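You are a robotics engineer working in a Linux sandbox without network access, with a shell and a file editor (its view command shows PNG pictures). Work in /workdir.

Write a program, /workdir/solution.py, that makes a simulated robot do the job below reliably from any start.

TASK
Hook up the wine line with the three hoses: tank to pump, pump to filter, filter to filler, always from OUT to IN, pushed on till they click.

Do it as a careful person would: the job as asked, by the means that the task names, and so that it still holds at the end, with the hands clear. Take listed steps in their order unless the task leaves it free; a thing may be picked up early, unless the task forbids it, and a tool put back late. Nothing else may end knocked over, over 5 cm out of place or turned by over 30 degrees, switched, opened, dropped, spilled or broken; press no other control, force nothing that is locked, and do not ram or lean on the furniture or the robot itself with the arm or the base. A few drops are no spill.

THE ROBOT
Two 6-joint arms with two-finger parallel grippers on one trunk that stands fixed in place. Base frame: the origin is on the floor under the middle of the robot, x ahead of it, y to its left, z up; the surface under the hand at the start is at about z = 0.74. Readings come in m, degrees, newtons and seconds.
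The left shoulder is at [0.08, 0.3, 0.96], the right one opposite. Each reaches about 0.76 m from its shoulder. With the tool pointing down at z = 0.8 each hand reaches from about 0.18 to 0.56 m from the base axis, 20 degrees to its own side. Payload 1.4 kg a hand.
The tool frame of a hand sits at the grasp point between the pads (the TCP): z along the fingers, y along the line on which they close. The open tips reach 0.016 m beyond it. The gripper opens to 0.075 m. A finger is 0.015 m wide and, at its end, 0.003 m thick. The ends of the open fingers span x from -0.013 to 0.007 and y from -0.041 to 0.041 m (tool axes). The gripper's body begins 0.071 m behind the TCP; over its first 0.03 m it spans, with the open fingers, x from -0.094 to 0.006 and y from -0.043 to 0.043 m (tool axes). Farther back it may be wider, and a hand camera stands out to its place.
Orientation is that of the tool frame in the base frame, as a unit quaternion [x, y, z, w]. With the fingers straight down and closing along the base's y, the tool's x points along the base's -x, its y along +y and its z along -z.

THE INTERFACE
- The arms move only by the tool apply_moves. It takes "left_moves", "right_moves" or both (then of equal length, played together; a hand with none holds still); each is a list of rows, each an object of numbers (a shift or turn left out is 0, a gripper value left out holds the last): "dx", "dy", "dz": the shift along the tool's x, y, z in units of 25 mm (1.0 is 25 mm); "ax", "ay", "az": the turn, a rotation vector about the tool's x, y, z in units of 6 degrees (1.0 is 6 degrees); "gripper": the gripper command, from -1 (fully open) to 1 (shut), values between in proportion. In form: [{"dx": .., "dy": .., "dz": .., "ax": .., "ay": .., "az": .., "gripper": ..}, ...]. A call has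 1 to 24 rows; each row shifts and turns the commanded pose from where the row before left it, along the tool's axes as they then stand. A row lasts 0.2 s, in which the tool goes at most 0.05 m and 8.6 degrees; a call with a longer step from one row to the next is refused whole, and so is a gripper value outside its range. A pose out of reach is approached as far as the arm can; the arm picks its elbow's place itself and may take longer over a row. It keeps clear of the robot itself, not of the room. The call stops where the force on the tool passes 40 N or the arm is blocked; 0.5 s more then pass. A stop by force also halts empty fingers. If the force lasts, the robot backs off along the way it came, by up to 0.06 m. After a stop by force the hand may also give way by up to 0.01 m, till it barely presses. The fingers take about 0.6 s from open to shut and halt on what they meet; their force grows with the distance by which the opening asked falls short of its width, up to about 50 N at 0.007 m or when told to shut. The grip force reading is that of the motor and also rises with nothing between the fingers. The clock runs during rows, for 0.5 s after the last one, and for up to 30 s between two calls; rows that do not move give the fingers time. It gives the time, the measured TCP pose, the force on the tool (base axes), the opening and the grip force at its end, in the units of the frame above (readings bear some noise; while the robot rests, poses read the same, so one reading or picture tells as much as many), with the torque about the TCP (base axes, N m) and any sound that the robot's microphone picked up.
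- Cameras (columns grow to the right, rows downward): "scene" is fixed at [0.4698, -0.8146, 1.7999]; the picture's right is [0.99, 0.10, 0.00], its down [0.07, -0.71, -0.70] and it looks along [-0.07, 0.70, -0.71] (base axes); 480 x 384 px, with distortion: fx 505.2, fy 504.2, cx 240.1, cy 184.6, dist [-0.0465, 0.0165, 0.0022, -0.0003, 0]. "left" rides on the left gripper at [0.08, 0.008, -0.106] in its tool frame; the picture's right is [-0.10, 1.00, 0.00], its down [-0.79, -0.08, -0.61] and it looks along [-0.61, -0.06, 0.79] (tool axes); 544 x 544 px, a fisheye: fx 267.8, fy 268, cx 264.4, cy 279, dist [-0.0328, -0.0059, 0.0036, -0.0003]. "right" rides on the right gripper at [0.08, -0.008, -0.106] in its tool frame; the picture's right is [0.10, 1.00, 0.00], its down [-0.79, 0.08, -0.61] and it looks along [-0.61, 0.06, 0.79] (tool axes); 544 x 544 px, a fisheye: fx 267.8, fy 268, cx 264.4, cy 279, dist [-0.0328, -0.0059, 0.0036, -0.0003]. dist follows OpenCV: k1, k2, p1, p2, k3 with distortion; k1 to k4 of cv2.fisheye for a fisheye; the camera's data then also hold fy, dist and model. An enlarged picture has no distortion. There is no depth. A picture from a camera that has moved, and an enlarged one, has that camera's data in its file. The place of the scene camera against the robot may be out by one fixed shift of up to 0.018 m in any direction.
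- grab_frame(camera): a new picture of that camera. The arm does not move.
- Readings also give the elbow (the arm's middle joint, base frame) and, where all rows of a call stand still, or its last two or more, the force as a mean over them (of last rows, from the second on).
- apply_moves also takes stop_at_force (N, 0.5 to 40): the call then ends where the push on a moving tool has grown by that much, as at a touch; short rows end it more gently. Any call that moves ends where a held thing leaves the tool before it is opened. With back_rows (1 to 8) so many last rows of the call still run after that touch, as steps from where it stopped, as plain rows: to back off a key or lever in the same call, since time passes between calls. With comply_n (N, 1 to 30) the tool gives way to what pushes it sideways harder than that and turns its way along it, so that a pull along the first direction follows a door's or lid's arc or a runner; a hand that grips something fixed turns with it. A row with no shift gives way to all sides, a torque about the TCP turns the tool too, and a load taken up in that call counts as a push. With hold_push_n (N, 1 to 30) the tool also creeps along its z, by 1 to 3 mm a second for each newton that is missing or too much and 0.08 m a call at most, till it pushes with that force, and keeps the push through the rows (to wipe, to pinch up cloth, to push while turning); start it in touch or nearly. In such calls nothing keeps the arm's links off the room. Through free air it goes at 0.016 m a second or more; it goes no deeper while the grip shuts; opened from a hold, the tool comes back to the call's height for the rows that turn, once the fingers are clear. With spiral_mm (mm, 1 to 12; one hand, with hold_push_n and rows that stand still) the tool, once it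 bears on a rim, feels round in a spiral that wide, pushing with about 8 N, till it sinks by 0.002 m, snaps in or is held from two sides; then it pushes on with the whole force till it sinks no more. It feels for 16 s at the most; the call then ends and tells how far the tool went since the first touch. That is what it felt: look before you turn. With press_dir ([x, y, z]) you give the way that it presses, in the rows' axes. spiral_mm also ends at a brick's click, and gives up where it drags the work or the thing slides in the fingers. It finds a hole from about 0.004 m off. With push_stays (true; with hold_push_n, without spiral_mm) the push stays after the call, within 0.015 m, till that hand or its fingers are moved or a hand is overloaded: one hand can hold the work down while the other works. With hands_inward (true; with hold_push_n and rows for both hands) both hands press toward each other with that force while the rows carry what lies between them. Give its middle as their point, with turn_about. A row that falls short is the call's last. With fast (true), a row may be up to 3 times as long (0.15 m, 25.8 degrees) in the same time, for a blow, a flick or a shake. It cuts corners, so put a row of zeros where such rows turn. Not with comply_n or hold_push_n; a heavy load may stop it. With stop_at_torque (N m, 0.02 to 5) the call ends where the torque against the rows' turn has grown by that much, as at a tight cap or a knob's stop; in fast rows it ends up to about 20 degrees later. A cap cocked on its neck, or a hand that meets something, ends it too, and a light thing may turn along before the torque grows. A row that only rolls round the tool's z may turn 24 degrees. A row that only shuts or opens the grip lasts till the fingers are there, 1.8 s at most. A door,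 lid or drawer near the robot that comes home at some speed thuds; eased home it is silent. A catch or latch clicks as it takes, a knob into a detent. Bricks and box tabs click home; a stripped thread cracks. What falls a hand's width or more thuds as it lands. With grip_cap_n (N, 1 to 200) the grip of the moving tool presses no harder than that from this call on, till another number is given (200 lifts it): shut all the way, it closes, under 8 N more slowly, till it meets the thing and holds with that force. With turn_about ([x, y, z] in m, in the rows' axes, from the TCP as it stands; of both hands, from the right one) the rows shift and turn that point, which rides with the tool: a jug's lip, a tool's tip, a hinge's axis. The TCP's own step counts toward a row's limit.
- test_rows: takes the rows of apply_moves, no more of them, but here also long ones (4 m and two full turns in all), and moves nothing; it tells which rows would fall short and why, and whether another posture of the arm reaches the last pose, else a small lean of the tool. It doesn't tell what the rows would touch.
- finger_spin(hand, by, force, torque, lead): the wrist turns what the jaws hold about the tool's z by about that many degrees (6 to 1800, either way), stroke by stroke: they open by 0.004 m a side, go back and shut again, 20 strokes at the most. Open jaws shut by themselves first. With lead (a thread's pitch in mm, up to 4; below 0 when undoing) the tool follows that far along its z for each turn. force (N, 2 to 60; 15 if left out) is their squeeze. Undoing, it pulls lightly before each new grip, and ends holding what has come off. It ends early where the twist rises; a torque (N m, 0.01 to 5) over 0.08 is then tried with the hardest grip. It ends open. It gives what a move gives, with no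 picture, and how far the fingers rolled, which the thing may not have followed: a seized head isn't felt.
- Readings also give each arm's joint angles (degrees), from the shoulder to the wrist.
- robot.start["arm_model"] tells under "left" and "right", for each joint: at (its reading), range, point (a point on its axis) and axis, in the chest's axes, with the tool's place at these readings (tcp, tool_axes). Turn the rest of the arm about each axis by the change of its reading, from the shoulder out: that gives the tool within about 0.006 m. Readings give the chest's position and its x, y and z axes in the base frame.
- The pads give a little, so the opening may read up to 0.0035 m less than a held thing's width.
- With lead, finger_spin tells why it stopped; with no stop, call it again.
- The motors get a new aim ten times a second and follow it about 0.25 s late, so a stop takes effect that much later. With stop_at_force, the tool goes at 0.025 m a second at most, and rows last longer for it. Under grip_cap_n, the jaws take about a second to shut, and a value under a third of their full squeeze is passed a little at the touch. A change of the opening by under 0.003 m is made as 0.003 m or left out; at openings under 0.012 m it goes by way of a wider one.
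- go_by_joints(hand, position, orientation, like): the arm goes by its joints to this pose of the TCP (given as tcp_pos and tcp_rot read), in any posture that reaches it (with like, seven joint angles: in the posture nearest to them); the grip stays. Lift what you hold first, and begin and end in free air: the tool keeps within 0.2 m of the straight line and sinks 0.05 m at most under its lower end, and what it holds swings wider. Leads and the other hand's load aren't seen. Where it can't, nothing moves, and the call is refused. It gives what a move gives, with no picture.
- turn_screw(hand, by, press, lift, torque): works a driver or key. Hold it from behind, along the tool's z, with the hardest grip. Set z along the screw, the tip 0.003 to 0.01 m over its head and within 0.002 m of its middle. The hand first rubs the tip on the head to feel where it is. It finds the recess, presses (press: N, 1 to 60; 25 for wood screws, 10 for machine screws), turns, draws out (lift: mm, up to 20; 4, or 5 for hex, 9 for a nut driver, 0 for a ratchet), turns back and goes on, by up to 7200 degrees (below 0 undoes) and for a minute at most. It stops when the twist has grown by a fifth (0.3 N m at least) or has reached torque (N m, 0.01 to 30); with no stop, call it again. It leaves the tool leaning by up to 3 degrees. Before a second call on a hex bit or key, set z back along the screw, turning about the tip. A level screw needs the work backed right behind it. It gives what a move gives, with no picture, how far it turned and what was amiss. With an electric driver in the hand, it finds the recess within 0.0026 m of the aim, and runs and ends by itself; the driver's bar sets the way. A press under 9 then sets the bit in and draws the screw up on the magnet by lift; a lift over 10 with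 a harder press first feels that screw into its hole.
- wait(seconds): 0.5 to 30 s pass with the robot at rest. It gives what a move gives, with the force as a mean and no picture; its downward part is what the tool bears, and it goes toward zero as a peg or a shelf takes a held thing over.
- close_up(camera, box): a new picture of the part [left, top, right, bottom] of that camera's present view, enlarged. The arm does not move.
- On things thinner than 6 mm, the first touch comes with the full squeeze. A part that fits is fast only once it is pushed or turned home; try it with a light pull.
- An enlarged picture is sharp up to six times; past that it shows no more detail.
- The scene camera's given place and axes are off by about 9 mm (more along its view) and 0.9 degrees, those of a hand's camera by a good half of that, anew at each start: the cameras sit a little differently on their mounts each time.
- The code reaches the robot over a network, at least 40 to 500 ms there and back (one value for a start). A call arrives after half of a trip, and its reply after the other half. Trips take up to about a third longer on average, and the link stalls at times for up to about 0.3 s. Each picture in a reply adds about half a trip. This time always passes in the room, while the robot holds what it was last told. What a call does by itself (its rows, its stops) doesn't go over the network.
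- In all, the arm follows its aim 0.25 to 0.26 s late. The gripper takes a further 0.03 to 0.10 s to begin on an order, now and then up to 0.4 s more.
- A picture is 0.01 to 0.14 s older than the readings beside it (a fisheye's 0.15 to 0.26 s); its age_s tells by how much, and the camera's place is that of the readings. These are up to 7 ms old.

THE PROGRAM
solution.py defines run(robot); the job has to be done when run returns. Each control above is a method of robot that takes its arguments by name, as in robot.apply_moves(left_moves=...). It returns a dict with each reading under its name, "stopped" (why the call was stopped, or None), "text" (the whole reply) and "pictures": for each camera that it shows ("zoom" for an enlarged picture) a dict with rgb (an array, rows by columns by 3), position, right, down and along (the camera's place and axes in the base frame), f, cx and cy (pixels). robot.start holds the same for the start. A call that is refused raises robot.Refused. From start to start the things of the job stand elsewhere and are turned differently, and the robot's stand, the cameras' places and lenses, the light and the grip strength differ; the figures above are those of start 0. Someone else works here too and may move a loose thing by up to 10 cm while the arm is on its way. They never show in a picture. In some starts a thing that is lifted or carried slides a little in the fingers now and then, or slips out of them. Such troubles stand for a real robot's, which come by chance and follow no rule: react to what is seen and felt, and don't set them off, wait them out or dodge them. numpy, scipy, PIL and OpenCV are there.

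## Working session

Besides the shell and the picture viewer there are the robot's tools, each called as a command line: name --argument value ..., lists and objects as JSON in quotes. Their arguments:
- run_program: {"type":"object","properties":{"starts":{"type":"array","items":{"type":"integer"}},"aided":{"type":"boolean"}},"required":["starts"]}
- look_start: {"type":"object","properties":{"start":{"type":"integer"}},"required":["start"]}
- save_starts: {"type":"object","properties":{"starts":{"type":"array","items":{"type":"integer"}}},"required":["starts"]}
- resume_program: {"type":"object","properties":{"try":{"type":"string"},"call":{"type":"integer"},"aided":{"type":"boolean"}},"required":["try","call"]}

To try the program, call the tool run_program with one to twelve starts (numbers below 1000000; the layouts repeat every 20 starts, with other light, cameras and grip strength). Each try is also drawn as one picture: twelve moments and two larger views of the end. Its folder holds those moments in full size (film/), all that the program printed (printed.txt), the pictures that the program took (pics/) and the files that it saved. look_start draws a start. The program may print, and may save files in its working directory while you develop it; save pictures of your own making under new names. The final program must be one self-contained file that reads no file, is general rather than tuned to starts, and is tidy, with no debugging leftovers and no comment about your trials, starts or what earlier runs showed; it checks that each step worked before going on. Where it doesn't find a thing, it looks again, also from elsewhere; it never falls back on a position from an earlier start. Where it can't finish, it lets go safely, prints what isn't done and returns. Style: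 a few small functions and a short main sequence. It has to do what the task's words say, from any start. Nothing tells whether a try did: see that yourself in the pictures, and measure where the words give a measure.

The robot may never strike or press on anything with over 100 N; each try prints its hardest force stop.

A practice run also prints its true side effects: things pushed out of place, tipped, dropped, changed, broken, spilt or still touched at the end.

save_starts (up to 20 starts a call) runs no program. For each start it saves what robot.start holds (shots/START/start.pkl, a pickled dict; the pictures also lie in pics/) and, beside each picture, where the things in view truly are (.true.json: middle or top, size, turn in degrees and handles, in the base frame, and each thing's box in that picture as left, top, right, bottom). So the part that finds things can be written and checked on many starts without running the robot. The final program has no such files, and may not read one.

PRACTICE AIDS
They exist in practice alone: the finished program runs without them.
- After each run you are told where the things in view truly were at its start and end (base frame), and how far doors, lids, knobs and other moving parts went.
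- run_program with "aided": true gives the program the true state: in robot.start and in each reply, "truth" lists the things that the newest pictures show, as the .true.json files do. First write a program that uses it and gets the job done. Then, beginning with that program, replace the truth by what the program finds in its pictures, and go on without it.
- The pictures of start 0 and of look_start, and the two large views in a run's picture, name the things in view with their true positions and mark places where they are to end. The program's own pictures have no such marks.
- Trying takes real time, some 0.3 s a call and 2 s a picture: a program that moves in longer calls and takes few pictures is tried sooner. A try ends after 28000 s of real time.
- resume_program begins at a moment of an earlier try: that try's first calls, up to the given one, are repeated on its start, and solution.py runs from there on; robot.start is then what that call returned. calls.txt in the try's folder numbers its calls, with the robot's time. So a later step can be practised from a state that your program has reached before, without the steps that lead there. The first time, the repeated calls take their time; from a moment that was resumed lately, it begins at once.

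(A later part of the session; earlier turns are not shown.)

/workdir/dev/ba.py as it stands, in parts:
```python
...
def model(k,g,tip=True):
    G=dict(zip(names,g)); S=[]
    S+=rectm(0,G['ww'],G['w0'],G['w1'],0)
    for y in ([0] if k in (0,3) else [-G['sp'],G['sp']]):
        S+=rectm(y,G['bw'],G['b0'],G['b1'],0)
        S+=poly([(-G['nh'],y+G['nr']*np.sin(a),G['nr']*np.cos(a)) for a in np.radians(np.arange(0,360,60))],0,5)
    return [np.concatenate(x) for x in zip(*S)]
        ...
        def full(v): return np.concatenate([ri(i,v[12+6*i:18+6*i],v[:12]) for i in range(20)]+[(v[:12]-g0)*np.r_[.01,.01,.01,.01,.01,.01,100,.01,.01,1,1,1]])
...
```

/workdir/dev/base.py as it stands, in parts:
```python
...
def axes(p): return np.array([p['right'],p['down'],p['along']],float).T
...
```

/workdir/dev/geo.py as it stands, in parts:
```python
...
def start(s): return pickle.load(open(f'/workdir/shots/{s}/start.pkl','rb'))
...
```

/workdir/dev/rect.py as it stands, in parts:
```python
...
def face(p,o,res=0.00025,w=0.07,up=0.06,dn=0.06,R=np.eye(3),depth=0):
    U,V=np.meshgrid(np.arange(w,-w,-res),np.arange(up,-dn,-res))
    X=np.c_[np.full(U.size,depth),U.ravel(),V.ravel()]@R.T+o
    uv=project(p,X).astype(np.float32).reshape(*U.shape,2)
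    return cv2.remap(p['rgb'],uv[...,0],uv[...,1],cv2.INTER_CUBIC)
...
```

View /workdir/view/s.png

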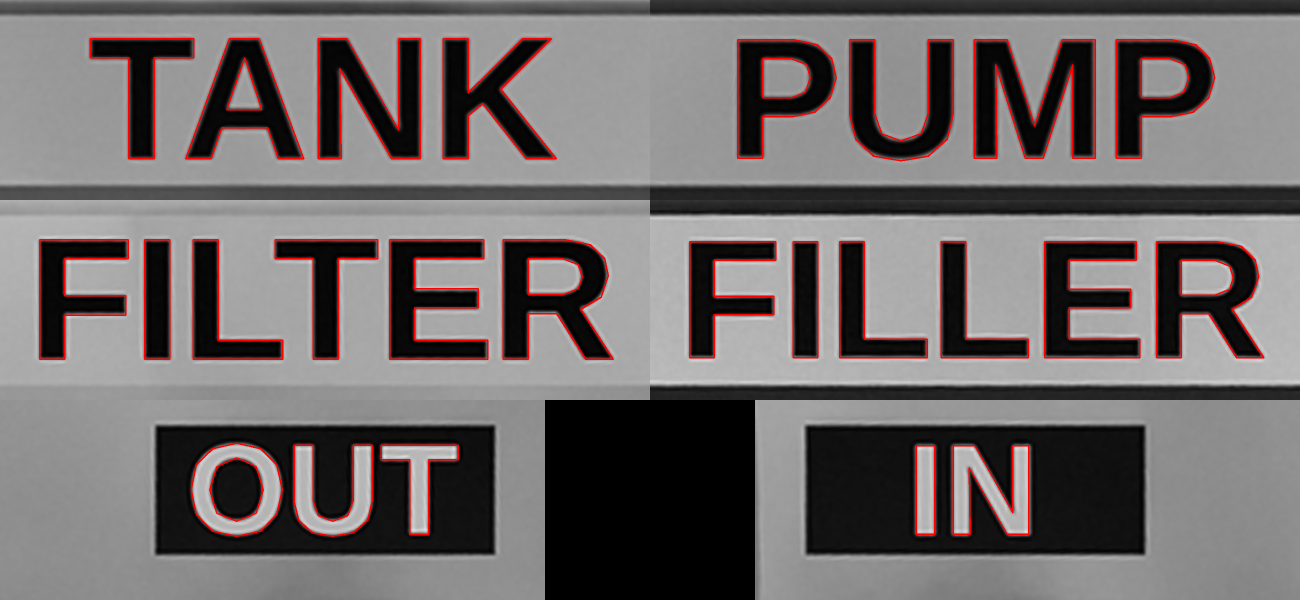

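```bash
cd /workdir/dev; cat > p1_head.py <<'EOF'
"""Hook up the wine line: tank to pump, pump to filter, filter to filler, from OUT to IN.

The wrists truly stand some degrees off their readings, so every fine move is steered by what the
hand's own camera sees: its fingertips, the coupling, and the lettering on the machine.
A pose is a pair (origin, rotation matrix) in the base frame; x of a port or a coupling is the way
in which the coupling is pushed on.
"""
from functools import lru_cache
from itertools import permutations

import cv2
import numpy as np
from scipy import ndimage
from scipy.optimize import least_squares
from scipy.spatial.transform import Rotation

MM = 0.001
TABLE = 0.74
X, Y, Z = np.eye(3)
LINE = [("TANK", "PUMP"), ("PUMP", "FILTER"), ("FILTER", "FILLER")]

# The machines' fronts, in mm: origin on the face at the ports' height, y to the left, z up.
PORT_WORDS = {"TANK": ("OUT",), "PUMP": ("IN", "OUT"), "FILTER": ("IN", "OUT"), "FILLER": ("IN",)}
PORT_PITCH, PORT_HEIGHT, NUT_RADIUS, NUT_DEPTH, NIPPLE_DEPTH = 66, 46, 11, 5.5, 20
WORDS = {  # base line, letter height, where each letter begins
    "TANK": (36.5, 12.0, (-23.5, -13.95, -0.7, 11.8)),
    "PUMP": (36.5, 11.85, (-23.75, -12.55, -0.1, 14.1)),
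    "FILTER": (36.45, 11.95, (-28.55, -18.05, -13.2, -5.0, 6.45, 17.8)),
    "FILLER": (36.6, 11.6, (-28.55, -18.2, -13.55, -3.4, 6.95, 18.15)),
    "OUT": (19.4, 8.95, (-13.4, -3.1, 5.6)),
    "IN": (19.45, 8.85, (-5.9, -2.2)),
}
LETTERS = {  # outline|hole, in hundredths of the letter height
    "A": "77,0 68,26 30,26 21,0 0,0 36,100 61,100 98,0|49,84 34,41 63,41",
    "E": "0,0 0,100 79,100 79,84 21,84 21,59 74,59 74,43 21,43 21,16 82,16 82,0",
    "F": "21,84 21,53 72,53 72,37 21,37 21,0 0,0 0,100 74,100 74,84",
    "I": "0,0 0,100 21,100 21,0",
    "K": "69,0 33,46 21,36 21,0 0,0 0,100 21,100 21,55 66,100 90,100 48,58 94,0",
    "L": "0,0 0,100 21,100 21,16 75,16 75,0",
    "M": "83,0 83,79 58,0 43,0 18,79 19,0 0,0 0,100 28,100 51,27 74,100 102,100 102,0",
    "N": "61,0 18,75 19,0 0,0 0,100 24,100 67,24 67,100 85,100 85,0",
    "O": "102,50 96,23 78,4 51,-2 24,4 6,23 0,50 6,78 24,96 51,102 78,96 96,78"
         "|81,50 73,76 51,86 29,76 21,50 29,24 51,15 73,24",
    "P": "83,68 78,51 65,39 46,35 21,35 21,0 0,0 0,100 47,100 67,96 79,84"
         "|61,68 58,79 45,84 21,84 21,51 45,51 57,56",
    "R": "69,0 45,38 21,38 21,0 0,0 0,100 52,100 73,96 85,84 88,70 82,52 65,42 92,0"
         "|66,69 63,79 50,84 21,84 21,54 50,54 63,59",
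    "T": "53,84 53,0 32,0 32,84 0,84 0,100 86,100 86,84",
    "U": "43,-2 20,2 5,16 0,37 0,100 21,100 21,38 27,21 43,15 60,21 66,38 66,100 87,100 87,38 82,16 66,2",
}

# A coupling: (distance behind its mouth, radius) of the rim, the shoulder and the rear face.
PROFILE = np.array([(0, 8.9), (30, 8.9), (38, 4.9)]) * MM
LENGTH, HOSE_RADIUS = 38 * MM, 3.5 * MM


class Trouble(Exception):
    """A step did not work out."""


# ---------------------------------------------------------------- geometry

def unit(v):
    return v / (np.linalg.norm(v, axis=-1, keepdims=True) + 1e-12)


def turn(degrees):
    return Rotation.from_rotvec(degrees, degrees=True).as_matrix()


def degrees_of(rot):
    return Rotation.from_matrix(rot).as_rotvec(degrees=True)


def heading(v):
    return np.degrees(np.arctan2(v[1], v[0]))


def tool_rot(tilt, yaw=0.0):
    """Fingers down, tilted forward and then turned about the vertical."""
    return turn(yaw * Z) @ turn((180 - tilt) * Y)


def place(pose, points):
    return pose[0] + points @ pose[1].T


def within(pose, points):
    return (points - pose[0]) @ pose[1]


def camera_pose(pic):
    return np.asarray(pic["position"]), np.array([pic["right"], pic["down"], pic["along"]]).T


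def project(pic, points):
    c = within(camera_pose(pic), points)
    if pic.get("model") == "fisheye":
        angle = np.arctan2(np.hypot(c[..., 0], c[..., 1]), c[..., 2])[..., None]
        flat = unit(c[..., :2]) * angle * np.polyval([*pic["dist"][::-1], 1], angle ** 2)
    else:
        flat = c[..., :2] / np.maximum(c[..., 2:], 1e-3)
    return flat * [pic["f"], pic.get("fy", pic["f"])] + [pic["cx"], pic["cy"]]


def ray(pic, pixel):
    """The direction in which a pixel of an enlarged picture looks."""
    return unit(camera_pose(pic)[1] @ [pixel[0] - pic["cx"], pixel[1] - pic["cy"], pic["f"]])


def sample(image, pixels):
    pixels = pixels.astype(np.float32)
    return cv2.remap(image, pixels[..., 0], pixels[..., 1], cv2.INTER_LINEAR, borderMode=cv2.BORDER_REPLICATE)


def smooth(image, sigma):
    return cv2.GaussianBlur(image.astype(np.float32), (0, 0), sigma)


# ---------------------------------------------------------------- fitting edges

def nearest_edges(pic, image, points, across, sign, reach):
    """For each model point: the strongest edge across it, that direction, and the edge's strength.

    sign is 1 where the picture must get brighter across the edge, -1 darker, 0 for any change of colour.
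    """
    at = project(pic, points)
    normal = unit(project(pic, points + across * 1e-4) - at)
    steps = np.arange(-reach - 1, reach + 1.01, 0.25)
    line = at[:, None] + normal[:, None] * steps[:, None]
    sideways = (normal[:, ::-1] * [1, -1])[:, None]
    colours = sum(sample(image, line + k * sideways) for k in (-1.5, 0, 1.5)) / 3
    slope = ndimage.gaussian_filter1d(colours, 2, axis=1, order=1) * 4
    answer = np.where(sign[:, None] == 0, np.linalg.norm(slope, axis=2) / 1.7, sign[:, None] * slope.mean(2))
    best = (answer * np.exp(-0.25 * (steps / reach) ** 2)).argmax(1)
    strength = answer[np.arange(len(at)), best] * (np.abs(steps[best]) < reach + 0.6)
    strength *= ((at > 3) & (at < np.array(image.shape[1::-1]) - 4)).all(1)
    return at + normal * steps[best, None], normal, strength


def fit_edges(pic, model, pose, spread, reaches, faint):
    """Move a pose till the model's edges lie on the picture's; also tell which of its points do.

    spread: how far the pose may be off, in mm and degrees along its own axes. reaches: in mm.
    """
    image = smooth(pic["rgb"], 0.8)
    scale = pic["f"] * MM / np.linalg.norm(pose[0] - pic["position"])
    shift = np.zeros(6)

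    def moved(v):
        return place(pose, v[:3] * MM), pose[1] @ turn(v[3:])

    for reach in reaches:
        now = moved(shift)
        points, across, sign = model(now)
        edge, normal, strength = nearest_edges(pic, image, place(now, points), across @ now[1].T, sign,
                                               max(reach * scale, 1.5))
        trust = np.clip(strength / faint - 0.5, 0, 1)
        slack = max(reach * scale / 4, 0.4)

        def gaps(v):
            return ((project(pic, place(moved(v), points)) - edge) * normal).sum(1) / slack

        for _ in range(5):
            gap = gaps(shift)
            slopes = np.array([gaps(shift + d) - gap for d in np.eye(6) * 0.01]).T / 0.01
            weighted = slopes.T * trust / (1 + gap ** 2) ** 1.5 / 4
            stiff = 1 / np.square(spread)
            shift = shift - np.linalg.solve(weighted @ slopes + np.diag(stiff), weighted @ gap + stiff * shift)
    return moved(shift), (np.abs(gaps(shift)) < 2) & (trust > 0.3)


# ---------------------------------------------------------------- the machines' fronts

def polygon_edges(corners, sign, depth=0.0):
    """Points along a polygon of (y, z) in mm, the outward direction at each, and their sign."""
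    outward = np.sign(cv2.contourArea(corners.astype(np.float32), True))
    rows = []
    for a, b in zip(corners, np.roll(corners, -1, 0)):
        count = int(np.linalg.norm(b - a) / 1.0)
        dy, dz = unit(b - a) * outward
        rows += [[-depth, *(a + (b - a) * (i + 1) / (count + 1)), 0, dz, -dy, sign] for i in range(count)]
    return rows


def word_edges(word, middle, sign):
    base, height, begins = WORDS[word]
    rows = []
    for letter, begin in zip(word, begins):
        for i, text in enumerate(LETTERS[letter].split("|")):
            corners = np.array([c.split(",") for c in text.split()], float) * height / 100
            rows += polygon_edges(corners * [-1, 1] + [middle - begin, base], -sign if i else sign)
    return rows


def port_offsets(words):
    return dict(zip(words, (len(words) / 2 - 0.5 - np.arange(len(words))) * PORT_PITCH))


@lru_cache(None)
def front_edges(name, words):
    """The edges of a machine's lettering, labels and nuts; words are its ports from left to right."""
    box = np.array([(-1, -1), (1, -1), (1, 1), (-1, 1)])
    angles = np.radians(np.arange(0, 360, 60))
    rows = word_edges(name, 0, 1) + polygon_edges(box * [35, 8.5] + [0, 42.35], -1)
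    for word, y in port_offsets(words).items():
        rows += word_edges(word, y, -1) + polygon_edges(box * [17, 6.5] + [y, 23.85], 1)
        rows += polygon_edges(np.c_[np.sin(angles), np.cos(angles)] * NUT_RADIUS + [y, 0], 0, NUT_DEPTH)
    rows = np.array(rows)
    return rows[:, :3] * MM, rows[:, 3:6], rows[:, 6]


@lru_cache(None)
def front_stencil(name, words, grain):
    """The directions of a front's flat edges as a picture whose first pixel lies at y = 52, z = 52 mm."""
    points, across, sign = front_edges(name, words)
    flat = sign != 0
    cells = np.round((52 * MM - points[flat, 1:]) / grain).astype(int)
    stencil = np.zeros((int(37 * MM / grain), int(105 * MM / grain), 2), np.float32)
    np.add.at(stencil, (cells[:, 1], cells[:, 0]), -across[flat, 1:] * sign[flat, None] / flat.sum())
    return stencil


def match_fronts(pic, fronts, pose, depths, rolls, half_width, half_height, grain):
    """Slide the fronts over the picture, round a guessed pose; give each one's best score and pose."""
    eye = np.asarray(pic["position"])
    grey = smooth(pic["rgb"], 0.7).mean(2)
    ys = np.arange(half_width + 53 * MM, -half_width - 54 * MM, -grain)
    zs = np.arange(half_height + 53 * MM, -half_height + 14 * MM, -grain)
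    grid = np.stack([np.zeros((len(zs), len(ys))), *np.meshgrid(ys, zs)], -1)
    best = {front: (-1, None) for front in fronts}
    for roll in rolls:
        rot = pose[1] @ turn(roll * X)
        for depth in depths:
            plane = pose[0] + (pose[0] - eye) * depth / within((eye, rot), pose[0])[0], rot
            flat = np.log(smooth(sample(grey, project(pic, place(plane, grid))), 0.7) + 15)
            slope = np.stack(np.gradient(flat)[::-1], -1)
            slope /= np.sqrt((slope ** 2).sum(2, keepdims=True) + 0.06 ** 2)
            for front in fronts:
                _, score, _, (i, j) = cv2.minMaxLoc(cv2.matchTemplate(slope, front_stencil(*front, grain), cv2.TM_CCORR))
                if score > best[front][0]:
                    best[front] = score, (place(plane, grid[j, i] - [0, 52 * MM, 52 * MM]), rot)
    return best


def fit_front(pic, front, pose, off, off_degrees):
    """The exact pose of a front that lies within `off` of a guess, and how many of its edge points show."""
    depths = np.arange(-off, off + MM, 4 * MM)
    rolls = np.arange(-off_degrees, off_degrees + 0.1, 1.5)
    _, pose = match_fronts(pic, [front], pose, depths - depths.mean(), rolls - rolls.mean(), off, off, 0.6 * MM)[front]
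    pose, seen = fit_edges(pic, lambda _: front_edges(*front), pose, [5, 5, 5, 3, off_degrees, off_degrees],
                           (1.6, 1.2, 0.8, 0.5, 0.4), 3)
    return pose, seen.sum()


# ---------------------------------------------------------------- couplings

def blueness(rgb):
    red, _, blue = smooth(rgb, 1.0).transpose(2, 0, 1)
    return (blue - red) / (blue + red + 25)


def ring(behind, radius, count=48):
    angles = np.linspace(0, 2 * np.pi, count, endpoint=False)
    return np.c_[np.full(count, -behind), radius * np.sin(angles), radius * np.cos(angles)]


SHELL = np.concatenate([ring(*r) for r in PROFILE])


def outside(hull, pixels):
    """How far pixels lie outside the convex hull of other pixels."""
    corners = hull[cv2.convexHull(hull.astype(np.float32), returnPoints=False)[:, 0]]
    normals = unit(np.roll(corners, -1, 0) - corners)[:, ::-1] * [1, -1]
    return (pixels @ normals.T - (normals * corners).sum(1)).max(1)


def coupling_edges(pic, pose):
    """A coupling's outline as the camera sees it from behind, with the rings where the hose enters."""
    eye = within(pose, np.asarray(pic["position"]))
    hull = SHELL[cv2.convexHull(project(pic, place(pose, SHELL)).astype(np.float32), returnPoints=False)[:, 0]]
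    hull = np.vstack([hull, hull[:1]])
    way = np.r_[0, np.cumsum(np.linalg.norm(np.diff(project(pic, place(pose, hull)), axis=0), axis=1))]
    outline = np.array([np.interp(np.linspace(0, way[-1], 140, endpoint=False), way, c) for c in hull.T]).T
    points, along = [outline], [np.roll(outline, -1, 0) - np.roll(outline, 1, 0)]
    for radius in (PROFILE[2, 1], HOSE_RADIUS):
        circle = ring(LENGTH, radius)
        near = circle[:, 1:] @ unit(eye[1:]) > 0.2 * radius
        points.append(circle[near])
        along.append(np.cross(X, circle[near]))
    points, along = np.vstack(points), np.vstack(along)
    return points, unit(np.cross(along, points - eye)), np.zeros(len(points))


def fit_coupling(pic, pose, off_yaw, off_pitch):
    """The pose of the coupling nearest to a guess, and the share of its outline that shows."""
    eye, middle = np.asarray(pic["position"]), place(pose, -0.025 * X)
    distance = np.linalg.norm(middle - eye)
    size = pic["f"] * PROFILE[0, 1] / distance
    mask = cv2.morphologyEx((blueness(pic["rgb"]) > 0.15).astype(np.uint8), cv2.MORPH_OPEN, np.ones((5, 5)))
    blobs = [c for c in cv2.findContours(mask, cv2.RETR_EXTERNAL, cv2.CHAIN_APPROX_NONE)[0]
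             if cv2.contourArea(c) > 0.8 * size ** 2]
    if not blobs:
        return pose, 0.0
    blob = max(blobs, key=lambda c: cv2.pointPolygonTest(c, project(pic, middle).tolist(), True))[:, 0].astype(float)
    rim = blob[outside(blob, blob) > -2][::3]
    middle = eye + distance * ray(pic, rim.mean(0))

    def rough(v):
        rot = pose[1] @ turn([0, v[3], v[4]])
        return middle + v[:3] * MM + rot @ (0.025 * X), rot

    def misfit(v):
        gap = outside(project(pic, place(rough(v), SHELL)), rim) / (0.03 * size)
        return np.r_[np.where(gap > 0, gap, -np.sqrt(np.log1p(gap ** 2))), 4 * v[3] / off_pitch, 4 * v[4] / off_yaw]

    v = least_squares(misfit, np.zeros(5), loss="soft_l1", max_nfev=40).x
    fits = [fit_edges(pic, lambda p: coupling_edges(pic, p), rough(v + [0, 0, 0, pitch, 0]),
                      [5, 5, 5, 0.01, off_pitch, off_yaw], (1.2, 0.8, 0.6, 0.5), 2)
            for pitch in np.array([0, -1, 1]) * min(off_pitch, 4)]
    pose, seen = max(fits, key=lambda fit: fit[1].mean())
    return pose, seen.mean()

EOF
cat > viz.py <<'EOF'
def overlay(pic,pts,seen=None,crop=True,size=480,text=''):
    k=3; im=cv2.resize(pic['rgb'],None,fx=k,fy=k,interpolation=cv2.INTER_CUBIC); q=project(pic,pts)*k+1
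    lo,hi=q.min(0),q.max(0); c=(lo+hi)/2; h=max(hi-lo)*0.62 if crop else 272*k
    if not crop: c=np.array([272.*k]*2)
    M=np.array([[-size/2/h,0,size/2+c[0]*size/2/h],[0,-size/2/h,size/2+c[1]*size/2/h]])
    im=cv2.warpAffine(cv2.GaussianBlur(im,(0,0),max(h/size,.3)),M,(size,size)); q=q@M[:,:2].T+M[:,2]
    for i,a in enumerate(q):
        cv2.circle(im,tuple((a*16).astype(int)),12,(0,255,0) if seen is None or seen[i] else (255,0,255),-1,cv2.LINE_AA,4)
    cv2.putText(im,text,(3,16),0,0.5,(255,255,0),1,cv2.LINE_AA)
    return im
def save_sheet(ims,path,cols=4):
    ims=list(ims)
    while len(ims)%cols: ims.append(ims[0]*0)
    cv2.imwrite(path,np.vstack([np.hstack(ims[i:i+cols]) for i in range(0,len(ims),cols)])[:,:,::-1])
EOF
cat > t1.py <<'EOF'
exec(open('p1_head.py').read()); exec(open('viz.py').read())
import pickle,time
np.set_printoptions(suppress=True,precision=2,linewidth=200)
LOG=pickle.load(open('../runs/004_start1/log.pkl','rb'))
ZZ=[l[2]['pictures']['zoom'] for l in LOG if l[0]=='zoom'][:20]
FR=[('TANK',('OUT',)),('PUMP',('OUT','IN')),('FILTER',('IN','OUT')),('FILLER',('IN',))]
for i,p in enumerate(ZZ):
    o=np.array([0.51,(0.29,0.06,-0.16,-0.37)[i//5],0.79]); t=time.time()
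    pose,n=fit_front(p,FR[i//5],(o,np.eye(3)),0.025,6)
    print(i,(pose[0]-o)*1000,degrees_of(pose[1]),n,len(front_edges(*FR[i//5])[0]),round(time.time()-t,2))
LOG=pickle.load(open('../runs/005_start1/log.pkl','rb'))
ims=[]; j=0
for l in LOG:
    if l[0]=='go' and l[1]=='left': r=l[4]; tool=(np.array(r['left_tcp_pos']),Rotation.from_quat(r['left_tcp_rot']).as_matrix())
    if l[0]=='zoom' and l[1]=='left':
        p=l[2]['pictures']['zoom']; j+=1; t=time.time()
        if j<=4: pose,s=fit_coupling(p,(np.array([0.452,0.326,0.749]),turn(-5*Z)),10,4)
        else: pose,s=fit_coupling(p,(place(tool,np.array([-0.016,0,0.03])),tool[1]@tool_rot(42).T),1,4)
        print(j,pose[0]*1000,degrees_of(pose[1]),'in tool',within(tool,pose[0])*1000,degrees_of(tool_rot(42)@tool[1].T@pose[1]),round(s,2),round(time.time()-t,2))
        ims.append(overlay(p,place(pose,coupling_edges(p,pose)[0]),text=str(j),size=400))
        if j>6:
            pose,n=fit_front(p,FR[0],(np.array([0.518,0.275,0.8]),turn([-1,-2.4,4.5])),0.012,3); print('   front',pose[0]*1000,degrees_of(pose[1]),n)
            ims.append(overlay(p,place(pose,front_edges(*FR[0])[0]),size=400))
save_sheet(ims,'../view/s.png',5)
EOF
python3 t1.py
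```

```text
0 [ 10.71 -11.75  10.18] [-0.82 -3.13  4.58] 658 659 1.02
1 [  9.61 -16.08   8.16] [-0.92 -2.91  4.41] 610 659 1.01
2 [ 12.43 -13.11   2.78] [ 0.63 -1.52  4.19] 647 659 0.74
3 [  7.09 -13.54  11.45] [-1.13 -4.05  4.67] 652 659 0.73
4 [ 9.37 -7.56 13.92] [-1.04 -2.89  4.53] 646 659 0.73
5 [ 8.91  1.53 13.39] [-3.52 -3.85  4.59] 871 886 0.74
6 [ 7.75 -0.26 10.71] [-3.32 -3.61  4.58] 826 886 0.74
7 [14.03  1.03  9.38] [-2.04 -2.76  4.65] 877 886 0.72
8 [ 5.27  1.6  11.31] [-3.28 -4.61  4.01] 867 886 0.73
9 [ 5.87  3.1  17.6 ] [-4.08 -3.28  4.21] 859 886 0.73
10 [ 4.67  5.7  12.21] [ 1.98 -2.87 -0.58] 923 928 0.85
11 [ 3.06  5.41 10.32] [ 1.77 -2.32 -0.3 ] 822 928 0.69
12 [4.58 8.49 7.79] [ 1.78 -2.74 -0.78] 916 928 0.7
13 [ 5.    6.61 12.45] [ 1.42 -2.46 -0.14] 907 928 0.71
14 [ 1.2   7.97 14.74] [ 2.24 -1.26 -0.17] 926 928 0.7
15 [ 5.78  1.84 12.99] [-0.3  -3.36 -0.27] 657 664 0.69
16 [ 4.6   3.71 10.17] [-0.21 -3.63 -0.22] 630 664 0.68
17 [ 7.04  3.22 10.33] [-0.15 -3.19 -0.86] 641 664 0.69
18 [4.92 1.68 9.07] [-0.79 -2.14 -0.19] 656 664 0.72
19 [ 3.01  1.56 15.63] [-0.52 -1.58  0.07] 650 664 0.69
1 [460.48 326.06 754.87] [-0.1  -2.41 -0.55] in tool [ 0.59  2.75 51.82] [ 0.07 -2.79  4.38] 0.9 0.07
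2 [459.84 326.11 755.15] [-0.26 -2.16 -0.68] in tool [ 0.89  2.75 51.18] [-0.1  -2.55  4.25] 0.89 0.09
3 [460.08 326.22 756.18] [-0.25 -2.47 -0.66] in tool [-1.3   1.57 49.04] [-0.21 -1.04  0.58] 0.89 0.09
4 [458.37 325.18 751.87] [ 0.23  6.   -3.99] in tool [-15.1    0.58  31.28] [ 0.13  7.44 -2.76] 0.68 0.1
5 [458.83 326.25 751.7 ] [ 0.24  5.98 -0.74] in tool [-14.68   1.5   31.81] [0.02 7.78 0.29] 0.63 0.1
6 [438.02 326.84 801.56] [ 0.25 -4.7  -1.78] in tool [-17.83   0.66  27.04] [-0.   -2.65 -1.13] 0.59 0.11
7 [458.59 284.15 796.61] [ 0.35 -7.03 -1.23] in tool [-17.67   0.54  22.48] [ 0.03 -6.83 -0.97] 0.51 0.1
   front [519.44 274.3  799.22] [-1.03 -3.19  4.47] 379
8 [465.98 283.73 787.81] [ 0.34 -6.32 -1.  ] in tool [-11.87   0.4   12.66] [ 0.02 -6.74 -0.74] 0.41 0.1
   front [519.22 273.51 798.43] [-1.09 -3.73  4.98] 353
9 [480.91 284.11 765.8 ] [ 0.34 -1.29 -0.61] in tool [-17.63   0.79  28.36] [ 0.01 -1.71 -0.37] 0.84 0.08
   front [517.27 273.59 798.25] [-1.19 -0.58  2.84] 232
10 [476.17 283.2  799.13] [ 0.34 -6.52 -1.01] in tool [-16.91   0.49  21.4 ] [ 0.02 -6.68 -0.75] 0.47 0.1
   front [519.4  272.62 799.27] [-0.99 -3.19  5.08] 337
```

View /workdir/view/s.png

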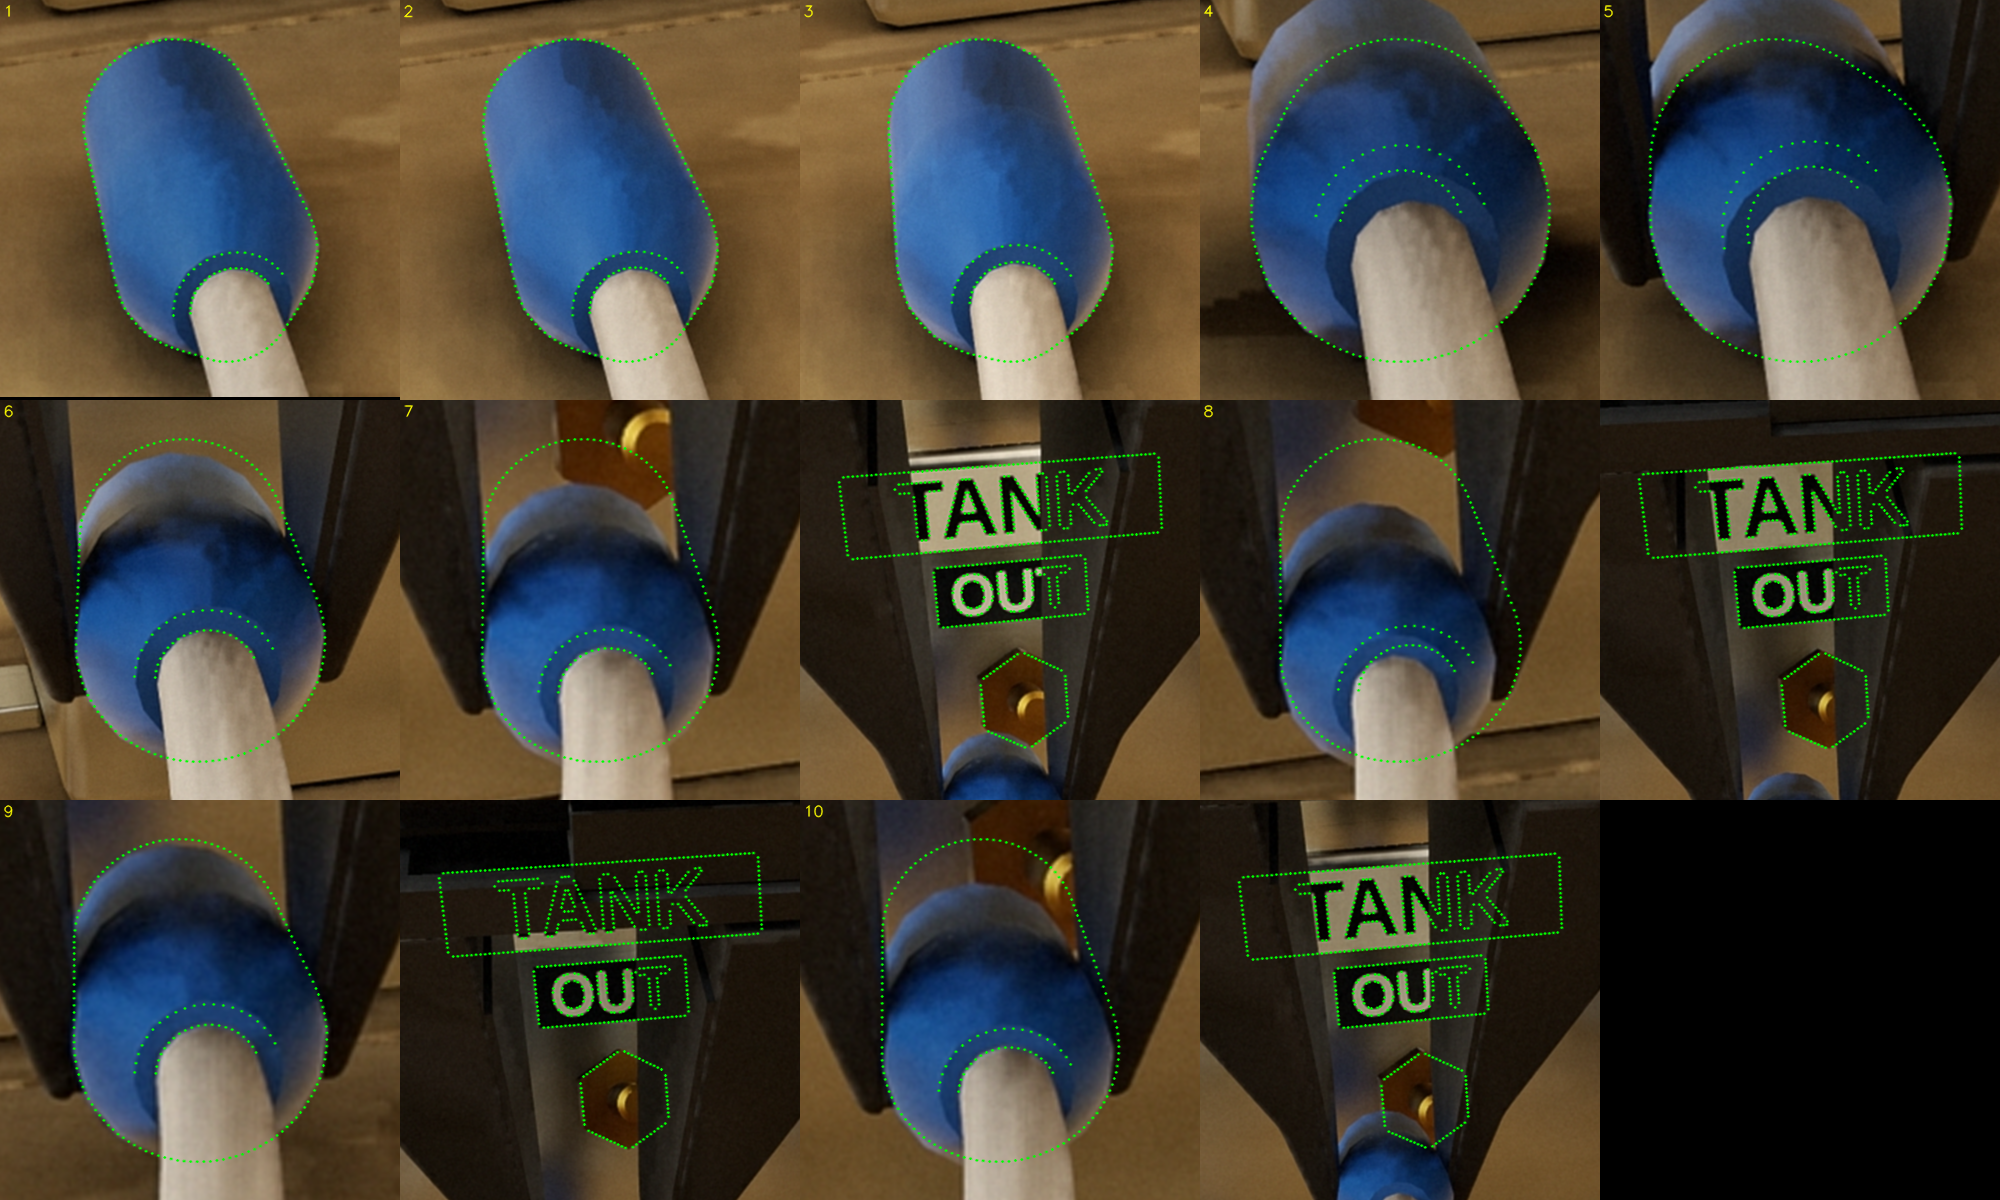

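```bash
cd /workdir/dev; python3 - <<'EOF'
s=open('p1_head.py').read()
a=s.index('def outside(hull'); b=s.index('def coupling_edges')
s=s[:a]+s[b:]
a=s.index('def coupling_edges')
s=s[:a]+'''def coupling_edges(pic, pose):
    """A coupling's outline as the camera sees it from behind, with the rings where the hose enters.

    Across each edge points away from the blue.
    """
    eye = within(pose, np.asarray(pic["position"]))
    hull = SHELL[cv2.convexHull(project(pic, place(pose, SHELL)).astype(np.float32), returnPoints=False)[:, 0]]
    hull = np.vstack([hull, hull[:1]])
    way = np.r_[0, np.cumsum(np.linalg.norm(np.diff(project(pic, place(pose, hull)), axis=0), axis=1))]
    outline = np.array([np.interp(np.linspace(0, way[-1], 140, endpoint=False), way, c) for c in hull.T]).T
    points, along = [outline], [np.roll(outline, -1, 0) - np.roll(outline, 1, 0)]
    for radius in (PROFILE[2, 1], HOSE_RADIUS):
        circle = ring(LENGTH, radius)
        circle = circle[circle[:, 1:] @ unit(eye[1:]) > -0.1 * radius]
        points.append(circle)
        along.append(np.cross(circle, X))
    points, along = np.vstack(points), np.vstack(along)
    return points, unit(np.cross(along, points - eye)), np.zeros(len(points))


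def edge_features(rgb):
    """Per pixel: the direction of any edge, as a doubled angle, and the direction in which blue ends."""
    down, right = np.gradient(np.sqrt(smooth(rgb, 0.8) + 10), axis=(0, 1))
    doubled = np.stack([(right ** 2 - down ** 2).sum(2), 2 * (right * down).sum(2)], -1)
    doubled /= (right ** 2 + down ** 2).sum(2, keepdims=True) + 0.15 ** 2
    fading = -np.stack(np.gradient(blueness(rgb))[::-1], -1)
    return np.dstack([doubled, fading / np.sqrt((fading ** 2).sum(2, keepdims=True) + 0.03 ** 2)]).astype(np.float32)


def match_coupling(pic, pose, off, off_yaw, off_pitch):
    """Slide a coupling's outline over the picture, at several distances and turns round a guess."""
    eye, middle = np.asarray(pic["position"]), place(pose, -0.03 * X)
    shrink = min(1, 20 * np.linalg.norm(middle - eye) / (pic["f"] * PROFILE[0, 1]))
    room = int(20 * off / PROFILE[0, 1])
    features = edge_features(cv2.resize(pic["rgb"], None, fx=shrink, fy=shrink, interpolation=cv2.INTER_AREA))
    features = np.pad(features, ((200, 200), (200, 200), (0, 0)))
    best = -np.inf, pose
    for scale, pitch, yaw in product(spaced(off / np.linalg.norm(middle - eye), 0.06), spaced(off_pitch, 2),
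                                     spaced(off_yaw, 2.5)):
        rot = pose[1] @ turn(yaw * Z) @ turn(pitch * Y)
        trial = eye + (middle - eye) * (1 + scale) + rot @ (0.03 * X), rot
        points, across, _ = coupling_edges(pic, trial)
        at = project(pic, place(trial, points))
        u, v = unit(project(pic, place(trial, points + across * 1e-4)) - at).T
        cells = np.round((at + 0.5) * shrink + 199.5).astype(int)
        low, high = cells.min(0), cells.max(0) + 1
        if (low < room).any() or (high + room > features.shape[1::-1]).any():
            continue
        stencil = np.zeros((*(high - low)[::-1], 4), np.float32)
        np.add.at(stencil, tuple((cells - low).T[::-1]), np.c_[u * u - v * v, 2 * u * v, u / 2, v / 2])
        window = features[low[1] - room:high[1] + room, low[0] - room:high[0] + room]
        _, score, _, found = cv2.minMaxLoc(cv2.matchTemplate(window, stencil, cv2.TM_CCORR))
        if score > best[0]:
            pixel = project(pic, middle) + (np.array(found) - room) / shrink
            best = score, (eye + ray(pic, pixel) * np.linalg.norm(middle - eye) * (1 + scale) + rot @ (0.03 * X), rot)
    return best[1]


def fit_coupling(pic, pose, off, off_yaw, off_pitch):
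    """The exact pose of a coupling that lies within `off` of a guess, and the share of its edges that show."""
    pose = match_coupling(pic, pose, off, off_yaw, off_pitch)
    pose, seen = fit_edges(pic, lambda p: coupling_edges(pic, p), pose, [5, 5, 5, 0.01, 2, min(off_yaw, 2)],
                           (0.9, 0.7, 0.5, 0.5), 2)
    blue = sample(blueness(pic["rgb"]), project(pic, place(pose, ring(0.033, 0.006)))[None]) > 0.15
    return pose, seen.mean() * (blue.mean() > 0.4)

'''
s=s.replace('from itertools import permutations','from itertools import permutations, product')
s=s.replace('''def turn(degrees):''','''def spaced(limit, step):
    """Values a step apart, round zero, that reach about to the limit on both sides."""
    count = round(limit / step)
    return np.arange(-count, count + 1) * step


def turn(degrees):''')
s=s.replace('''    depths = np.arange(-off, off + MM, 4 * MM)
    rolls = np.arange(-off_degrees, off_degrees + 0.1, 1.5)
    _, pose = match_fronts(pic, [front], pose, depths - depths.mean(), rolls - rolls.mean(), off, off, 0.6 * MM)[front]
''','''    _, pose = match_fronts(pic, [front], pose, spaced(off, 4 * MM), spaced(off_degrees, 1.5), off, off, 0.6 * MM)[front]
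''')
open('p1_head.py','w').write(s)
t=open('t1.py').read()
t=t.replace('turn(-5*Z)),10,4)','turn(-5*Z)),0.015,8,4)').replace('tool_rot(42).T),1,4)','tool_rot(42).T),0.008,1,12)').replace('enumerate(ZZ)','enumerate(ZZ[:0])')
open('t1.py','w').write(t)
EOF
python3 t1.py
```

```text
1 [460.99 326.02 754.7 ] [ 0.01 -2.65 -0.53] in tool [ 0.33  2.76 52.28] [ 0.19 -3.02  4.41] 0.85 0.87
2 [460.68 326.07 754.88] [ 0.01 -2.63 -0.56] in tool [ 0.45  2.78 51.94] [ 0.19 -3.    4.38] 0.85 1.0
3 [460.19 326.21 756.14] [ 0.01 -2.46 -0.64] in tool [-1.35  1.56 49.14] [ 0.05 -1.03  0.59] 0.86 1.03
4 [458.8  326.79 755.9 ] [-0.  -2.4 -0.7] in tool [-18.16   2.2   28.62] [ 0.03 -0.97  0.54] 0.81 0.92
5 [458.86 326.13 755.9 ] [ 0.15 -2.49 -0.93] in tool [-17.61   1.4   28.79] [-0.   -0.69  0.12] 0.78 0.19
6 [439.23 327.35 800.16] [ 0.24 -2.66 -0.72] in tool [-17.71   1.17  28.89] [-0.   -0.61 -0.08] 0.74 0.2
7 [463.18 284.56 791.66] [ 0.34 -0.99 -0.29] in tool [-17.73   0.94  29.24] [-0.   -0.79 -0.05] 0.84 0.2
   front [519.44 274.3  799.22] [-1.03 -3.19  4.47] 379
8 [481.04 284.4  779.28] [ 0.34 -0.3  -0.1 ] in tool [-17.47   1.08  29.04] [-0.   -0.72  0.14] 0.83 0.21
   front [519.22 273.51 798.43] [-1.09 -3.73  4.98] 353
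9 [481.1  284.4  765.25] [ 0.34 -0.33 -0.08] in tool [-17.41   1.08  28.88] [-0.   -0.75  0.16] 0.86 0.16
   front [517.27 273.59 798.25] [-1.19 -0.58  2.84] 232
10 [481.29 283.47 794.09] [ 0.34 -0.64 -0.28] in tool [-17.36   0.75  28.57] [-0.   -0.8  -0.04] 0.89 0.16
   front [519.4  272.62 799.27] [-0.99 -3.19  5.08] 337
```

View /workdir/view/s.png

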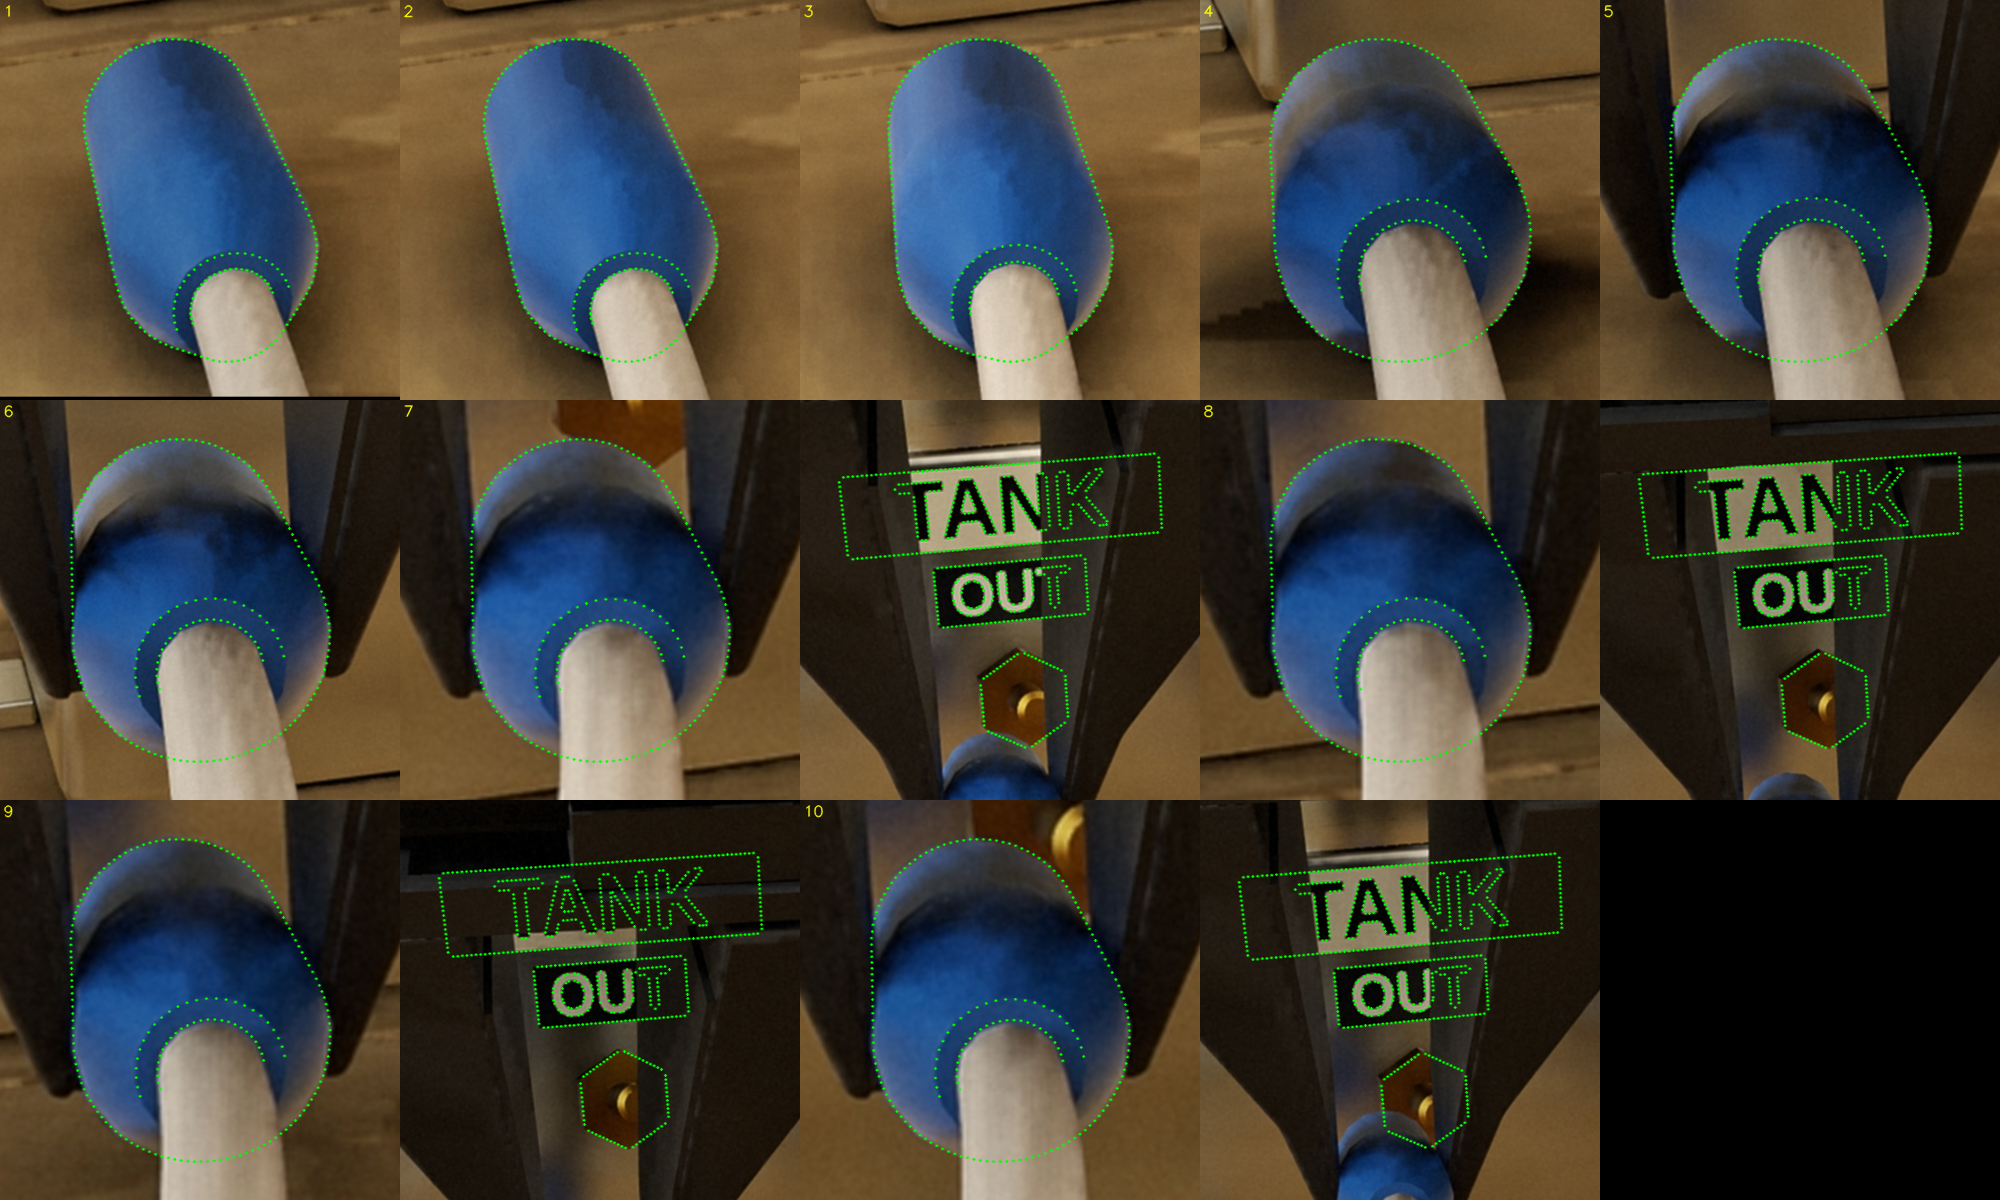

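```bash
cd /workdir/dev; cat > p2_hand.py <<'EOF'

# ---------------------------------------------------------------- the hands

class Hand:
    def __init__(self, robot, side):
        self.robot, self.side = robot, side
        self.note(robot.start)
        self.lens = robot.start["pictures"][side]
        eye, axes = camera_pose(self.lens)
        self.mount = within(self.pose, eye), self.pose[1].T @ axes
        self.tip = None

    def note(self, reply):
        self.reply = reply
        self.pose = np.array(reply[self.side + "_tcp_pos"]), Rotation.from_quat(reply[self.side + "_tcp_rot"]).as_matrix()
        self.width = reply[self.side + "_grip_width"]

    def play(self, rows, **options):
        self.note(self.robot.apply_moves(**{self.side + "_moves": rows}, **options))
        return self.reply

    def rows_to(self, pose, step):
        shift, spin = pose[0] - self.pose[0], degrees_of(self.pose[1].T @ pose[1])
        count = int(max(np.linalg.norm(shift) / step, np.linalg.norm(spin) / 7)) + 1
        return [dict(zip(("dx", "dy", "dz", "ax", "ay", "az"),
                         [*(shift @ self.pose[1] @ turn(spin * i / count) / count / 0.025).tolist(),
                          *(spin / count / 6).tolist()])) for i in range(count)]

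    def move(self, pose, step=0.035, **options):
        return self.play(self.rows_to(pose, step) + [{"dx": 0.0}] * 2, **options)

    def shift(self, by, step=0.02, **options):
        return self.move((self.pose[0] + by, self.pose[1]), step, **options)

    def open(self, width):
        self.play([{"gripper": 1 - 2 * width / 0.075}, {"dx": 0.0}])

    def look(self, point, radius):
        """An enlarged picture of what lies within a radius of a point."""
        eye, axes = place(self.pose, self.mount[0]), self.pose[1] @ self.mount[1]
        lens = dict(self.lens, position=eye, right=axes[:, 0], down=axes[:, 1], along=axes[:, 2])
        half = np.clip(lens["f"] * np.arctan2(radius, np.linalg.norm(point - eye)), 30, 250)
        middle = np.clip(project(lens, point), half, len(lens["rgb"]) - half)
        box = [int(v) for v in (*(middle - half), *(middle + half))]
        return self.robot.close_up(camera=self.side, box=box)["pictures"]["zoom"]

EOF
cat > exp2.py <<'EOF'
import pickle,time
np.set_printoptions(suppress=True,precision=1,linewidth=200)
IMS=[]
def run(robot):
    try: main(robot)
    finally:
        if IMS: save_sheet(IMS,'sheet.png',6)
def main(robot):
    h=Hand(robot,'left'); tip=np.array([0.0035,0.001,0.018])
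    c=np.array([0.452,0.326,0.749]),turn(-5*Z)
    h.open(0.036)
    for up,off,oy in ((0.06,0,0),(0.035,0.015,8),(0.018,0.008,3),(-0.0075,0.005,2)):
        if off: 
            pic=h.look(place(c,-0.02*X),0.03); c,s=fit_coupling(pic,c,off,oy,4); print('coupling',c[0]*1000,degrees_of(c[1]),s)
        R=c[1]@tool_rot(42); h.move((place(c,np.array([-0.021,0,up]))-R@tip,R),0.03 if up>0.02 else 0.01)
    h.open(0); print(h.width)
    held=within(h.pose,c[0]),h.pose[1].T@c[1]
    h.shift(np.array([-0.02,0,0.05]))
    front=('TANK',('OUT',)); port=np.array([0.518,0.275,0.8]),turn([0,0,0])
    def measure(off,deg):
        nonlocal held,port
        c=place(h.pose,held[0]),h.pose[1]@held[1]
        pic=h.look(port[0]+0.015*Z,0.052)
        port,n=fit_front(pic,front,port,off,deg)
        c,s=fit_coupling(pic,c,0.005,1,6); held=within(h.pose,c[0]),h.pose[1].T@c[1]
        print('t',h.reply['clock'],'tcp',h.pose[0]*1000,'port',port[0]*1000,degrees_of(port[1]),n,'| mouth in port',within(port,c[0])*1000,degrees_of(port[1].T@c[1]),'held',held[0]*1000,degrees_of(tool_rot(42)@held[1]),round(s,2),'F',h.reply.get('left_mean force'),h.reply['stopped'],[k for k in h.reply if 'left' not in k and 'right' not in k and 'chest' not in k and k not in('text','clock','stopped','pictures','truth')])
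        IMS.append(overlay(pic,np.vstack([place(c,coupling_edges(pic,c)[0]),place(port,front_edges(*front)[0])])[::3],size=330,text=str(h.reply['clock'])))
        return c
    def goto(c,want):
        Q=port[1]@c[1].T
        h.move((c[0]+(want-within(port,c[0]))-Q@(c[0]-h.pose[0]),Q@h.pose[1]),0.015)
    c=place(h.pose,held[0]),h.pose[1]@held[1]
    goto(c,np.array([-0.07,0,0.0]))
    c=measure(0.02,6)
    for d in (0.05,0.032,0.024):
        goto(c,np.array([-d,0,0])); c=measure(0.008,1.5)
    for i in range(10):
        e=within(port,c[0]); d=np.array([0.003,0,0])
        if i==0: d-=e*[0,1,1]
        r=h.shift(d,0.0015); c=measure(0.008,1.5)
        if 'click' in r['text']: print(r['text']); break
    h.open(0.036); 
    pic=h.look(port[0]+0.015*Z,0.052)
    h.shift(np.array([-0.02,0,0.05]))
    pic=h.look(port[0],0.052)
EOF
cat p1_head.py p2_hand.py viz.py exp2.py > ../solution.py
```

```text
(no output)
```

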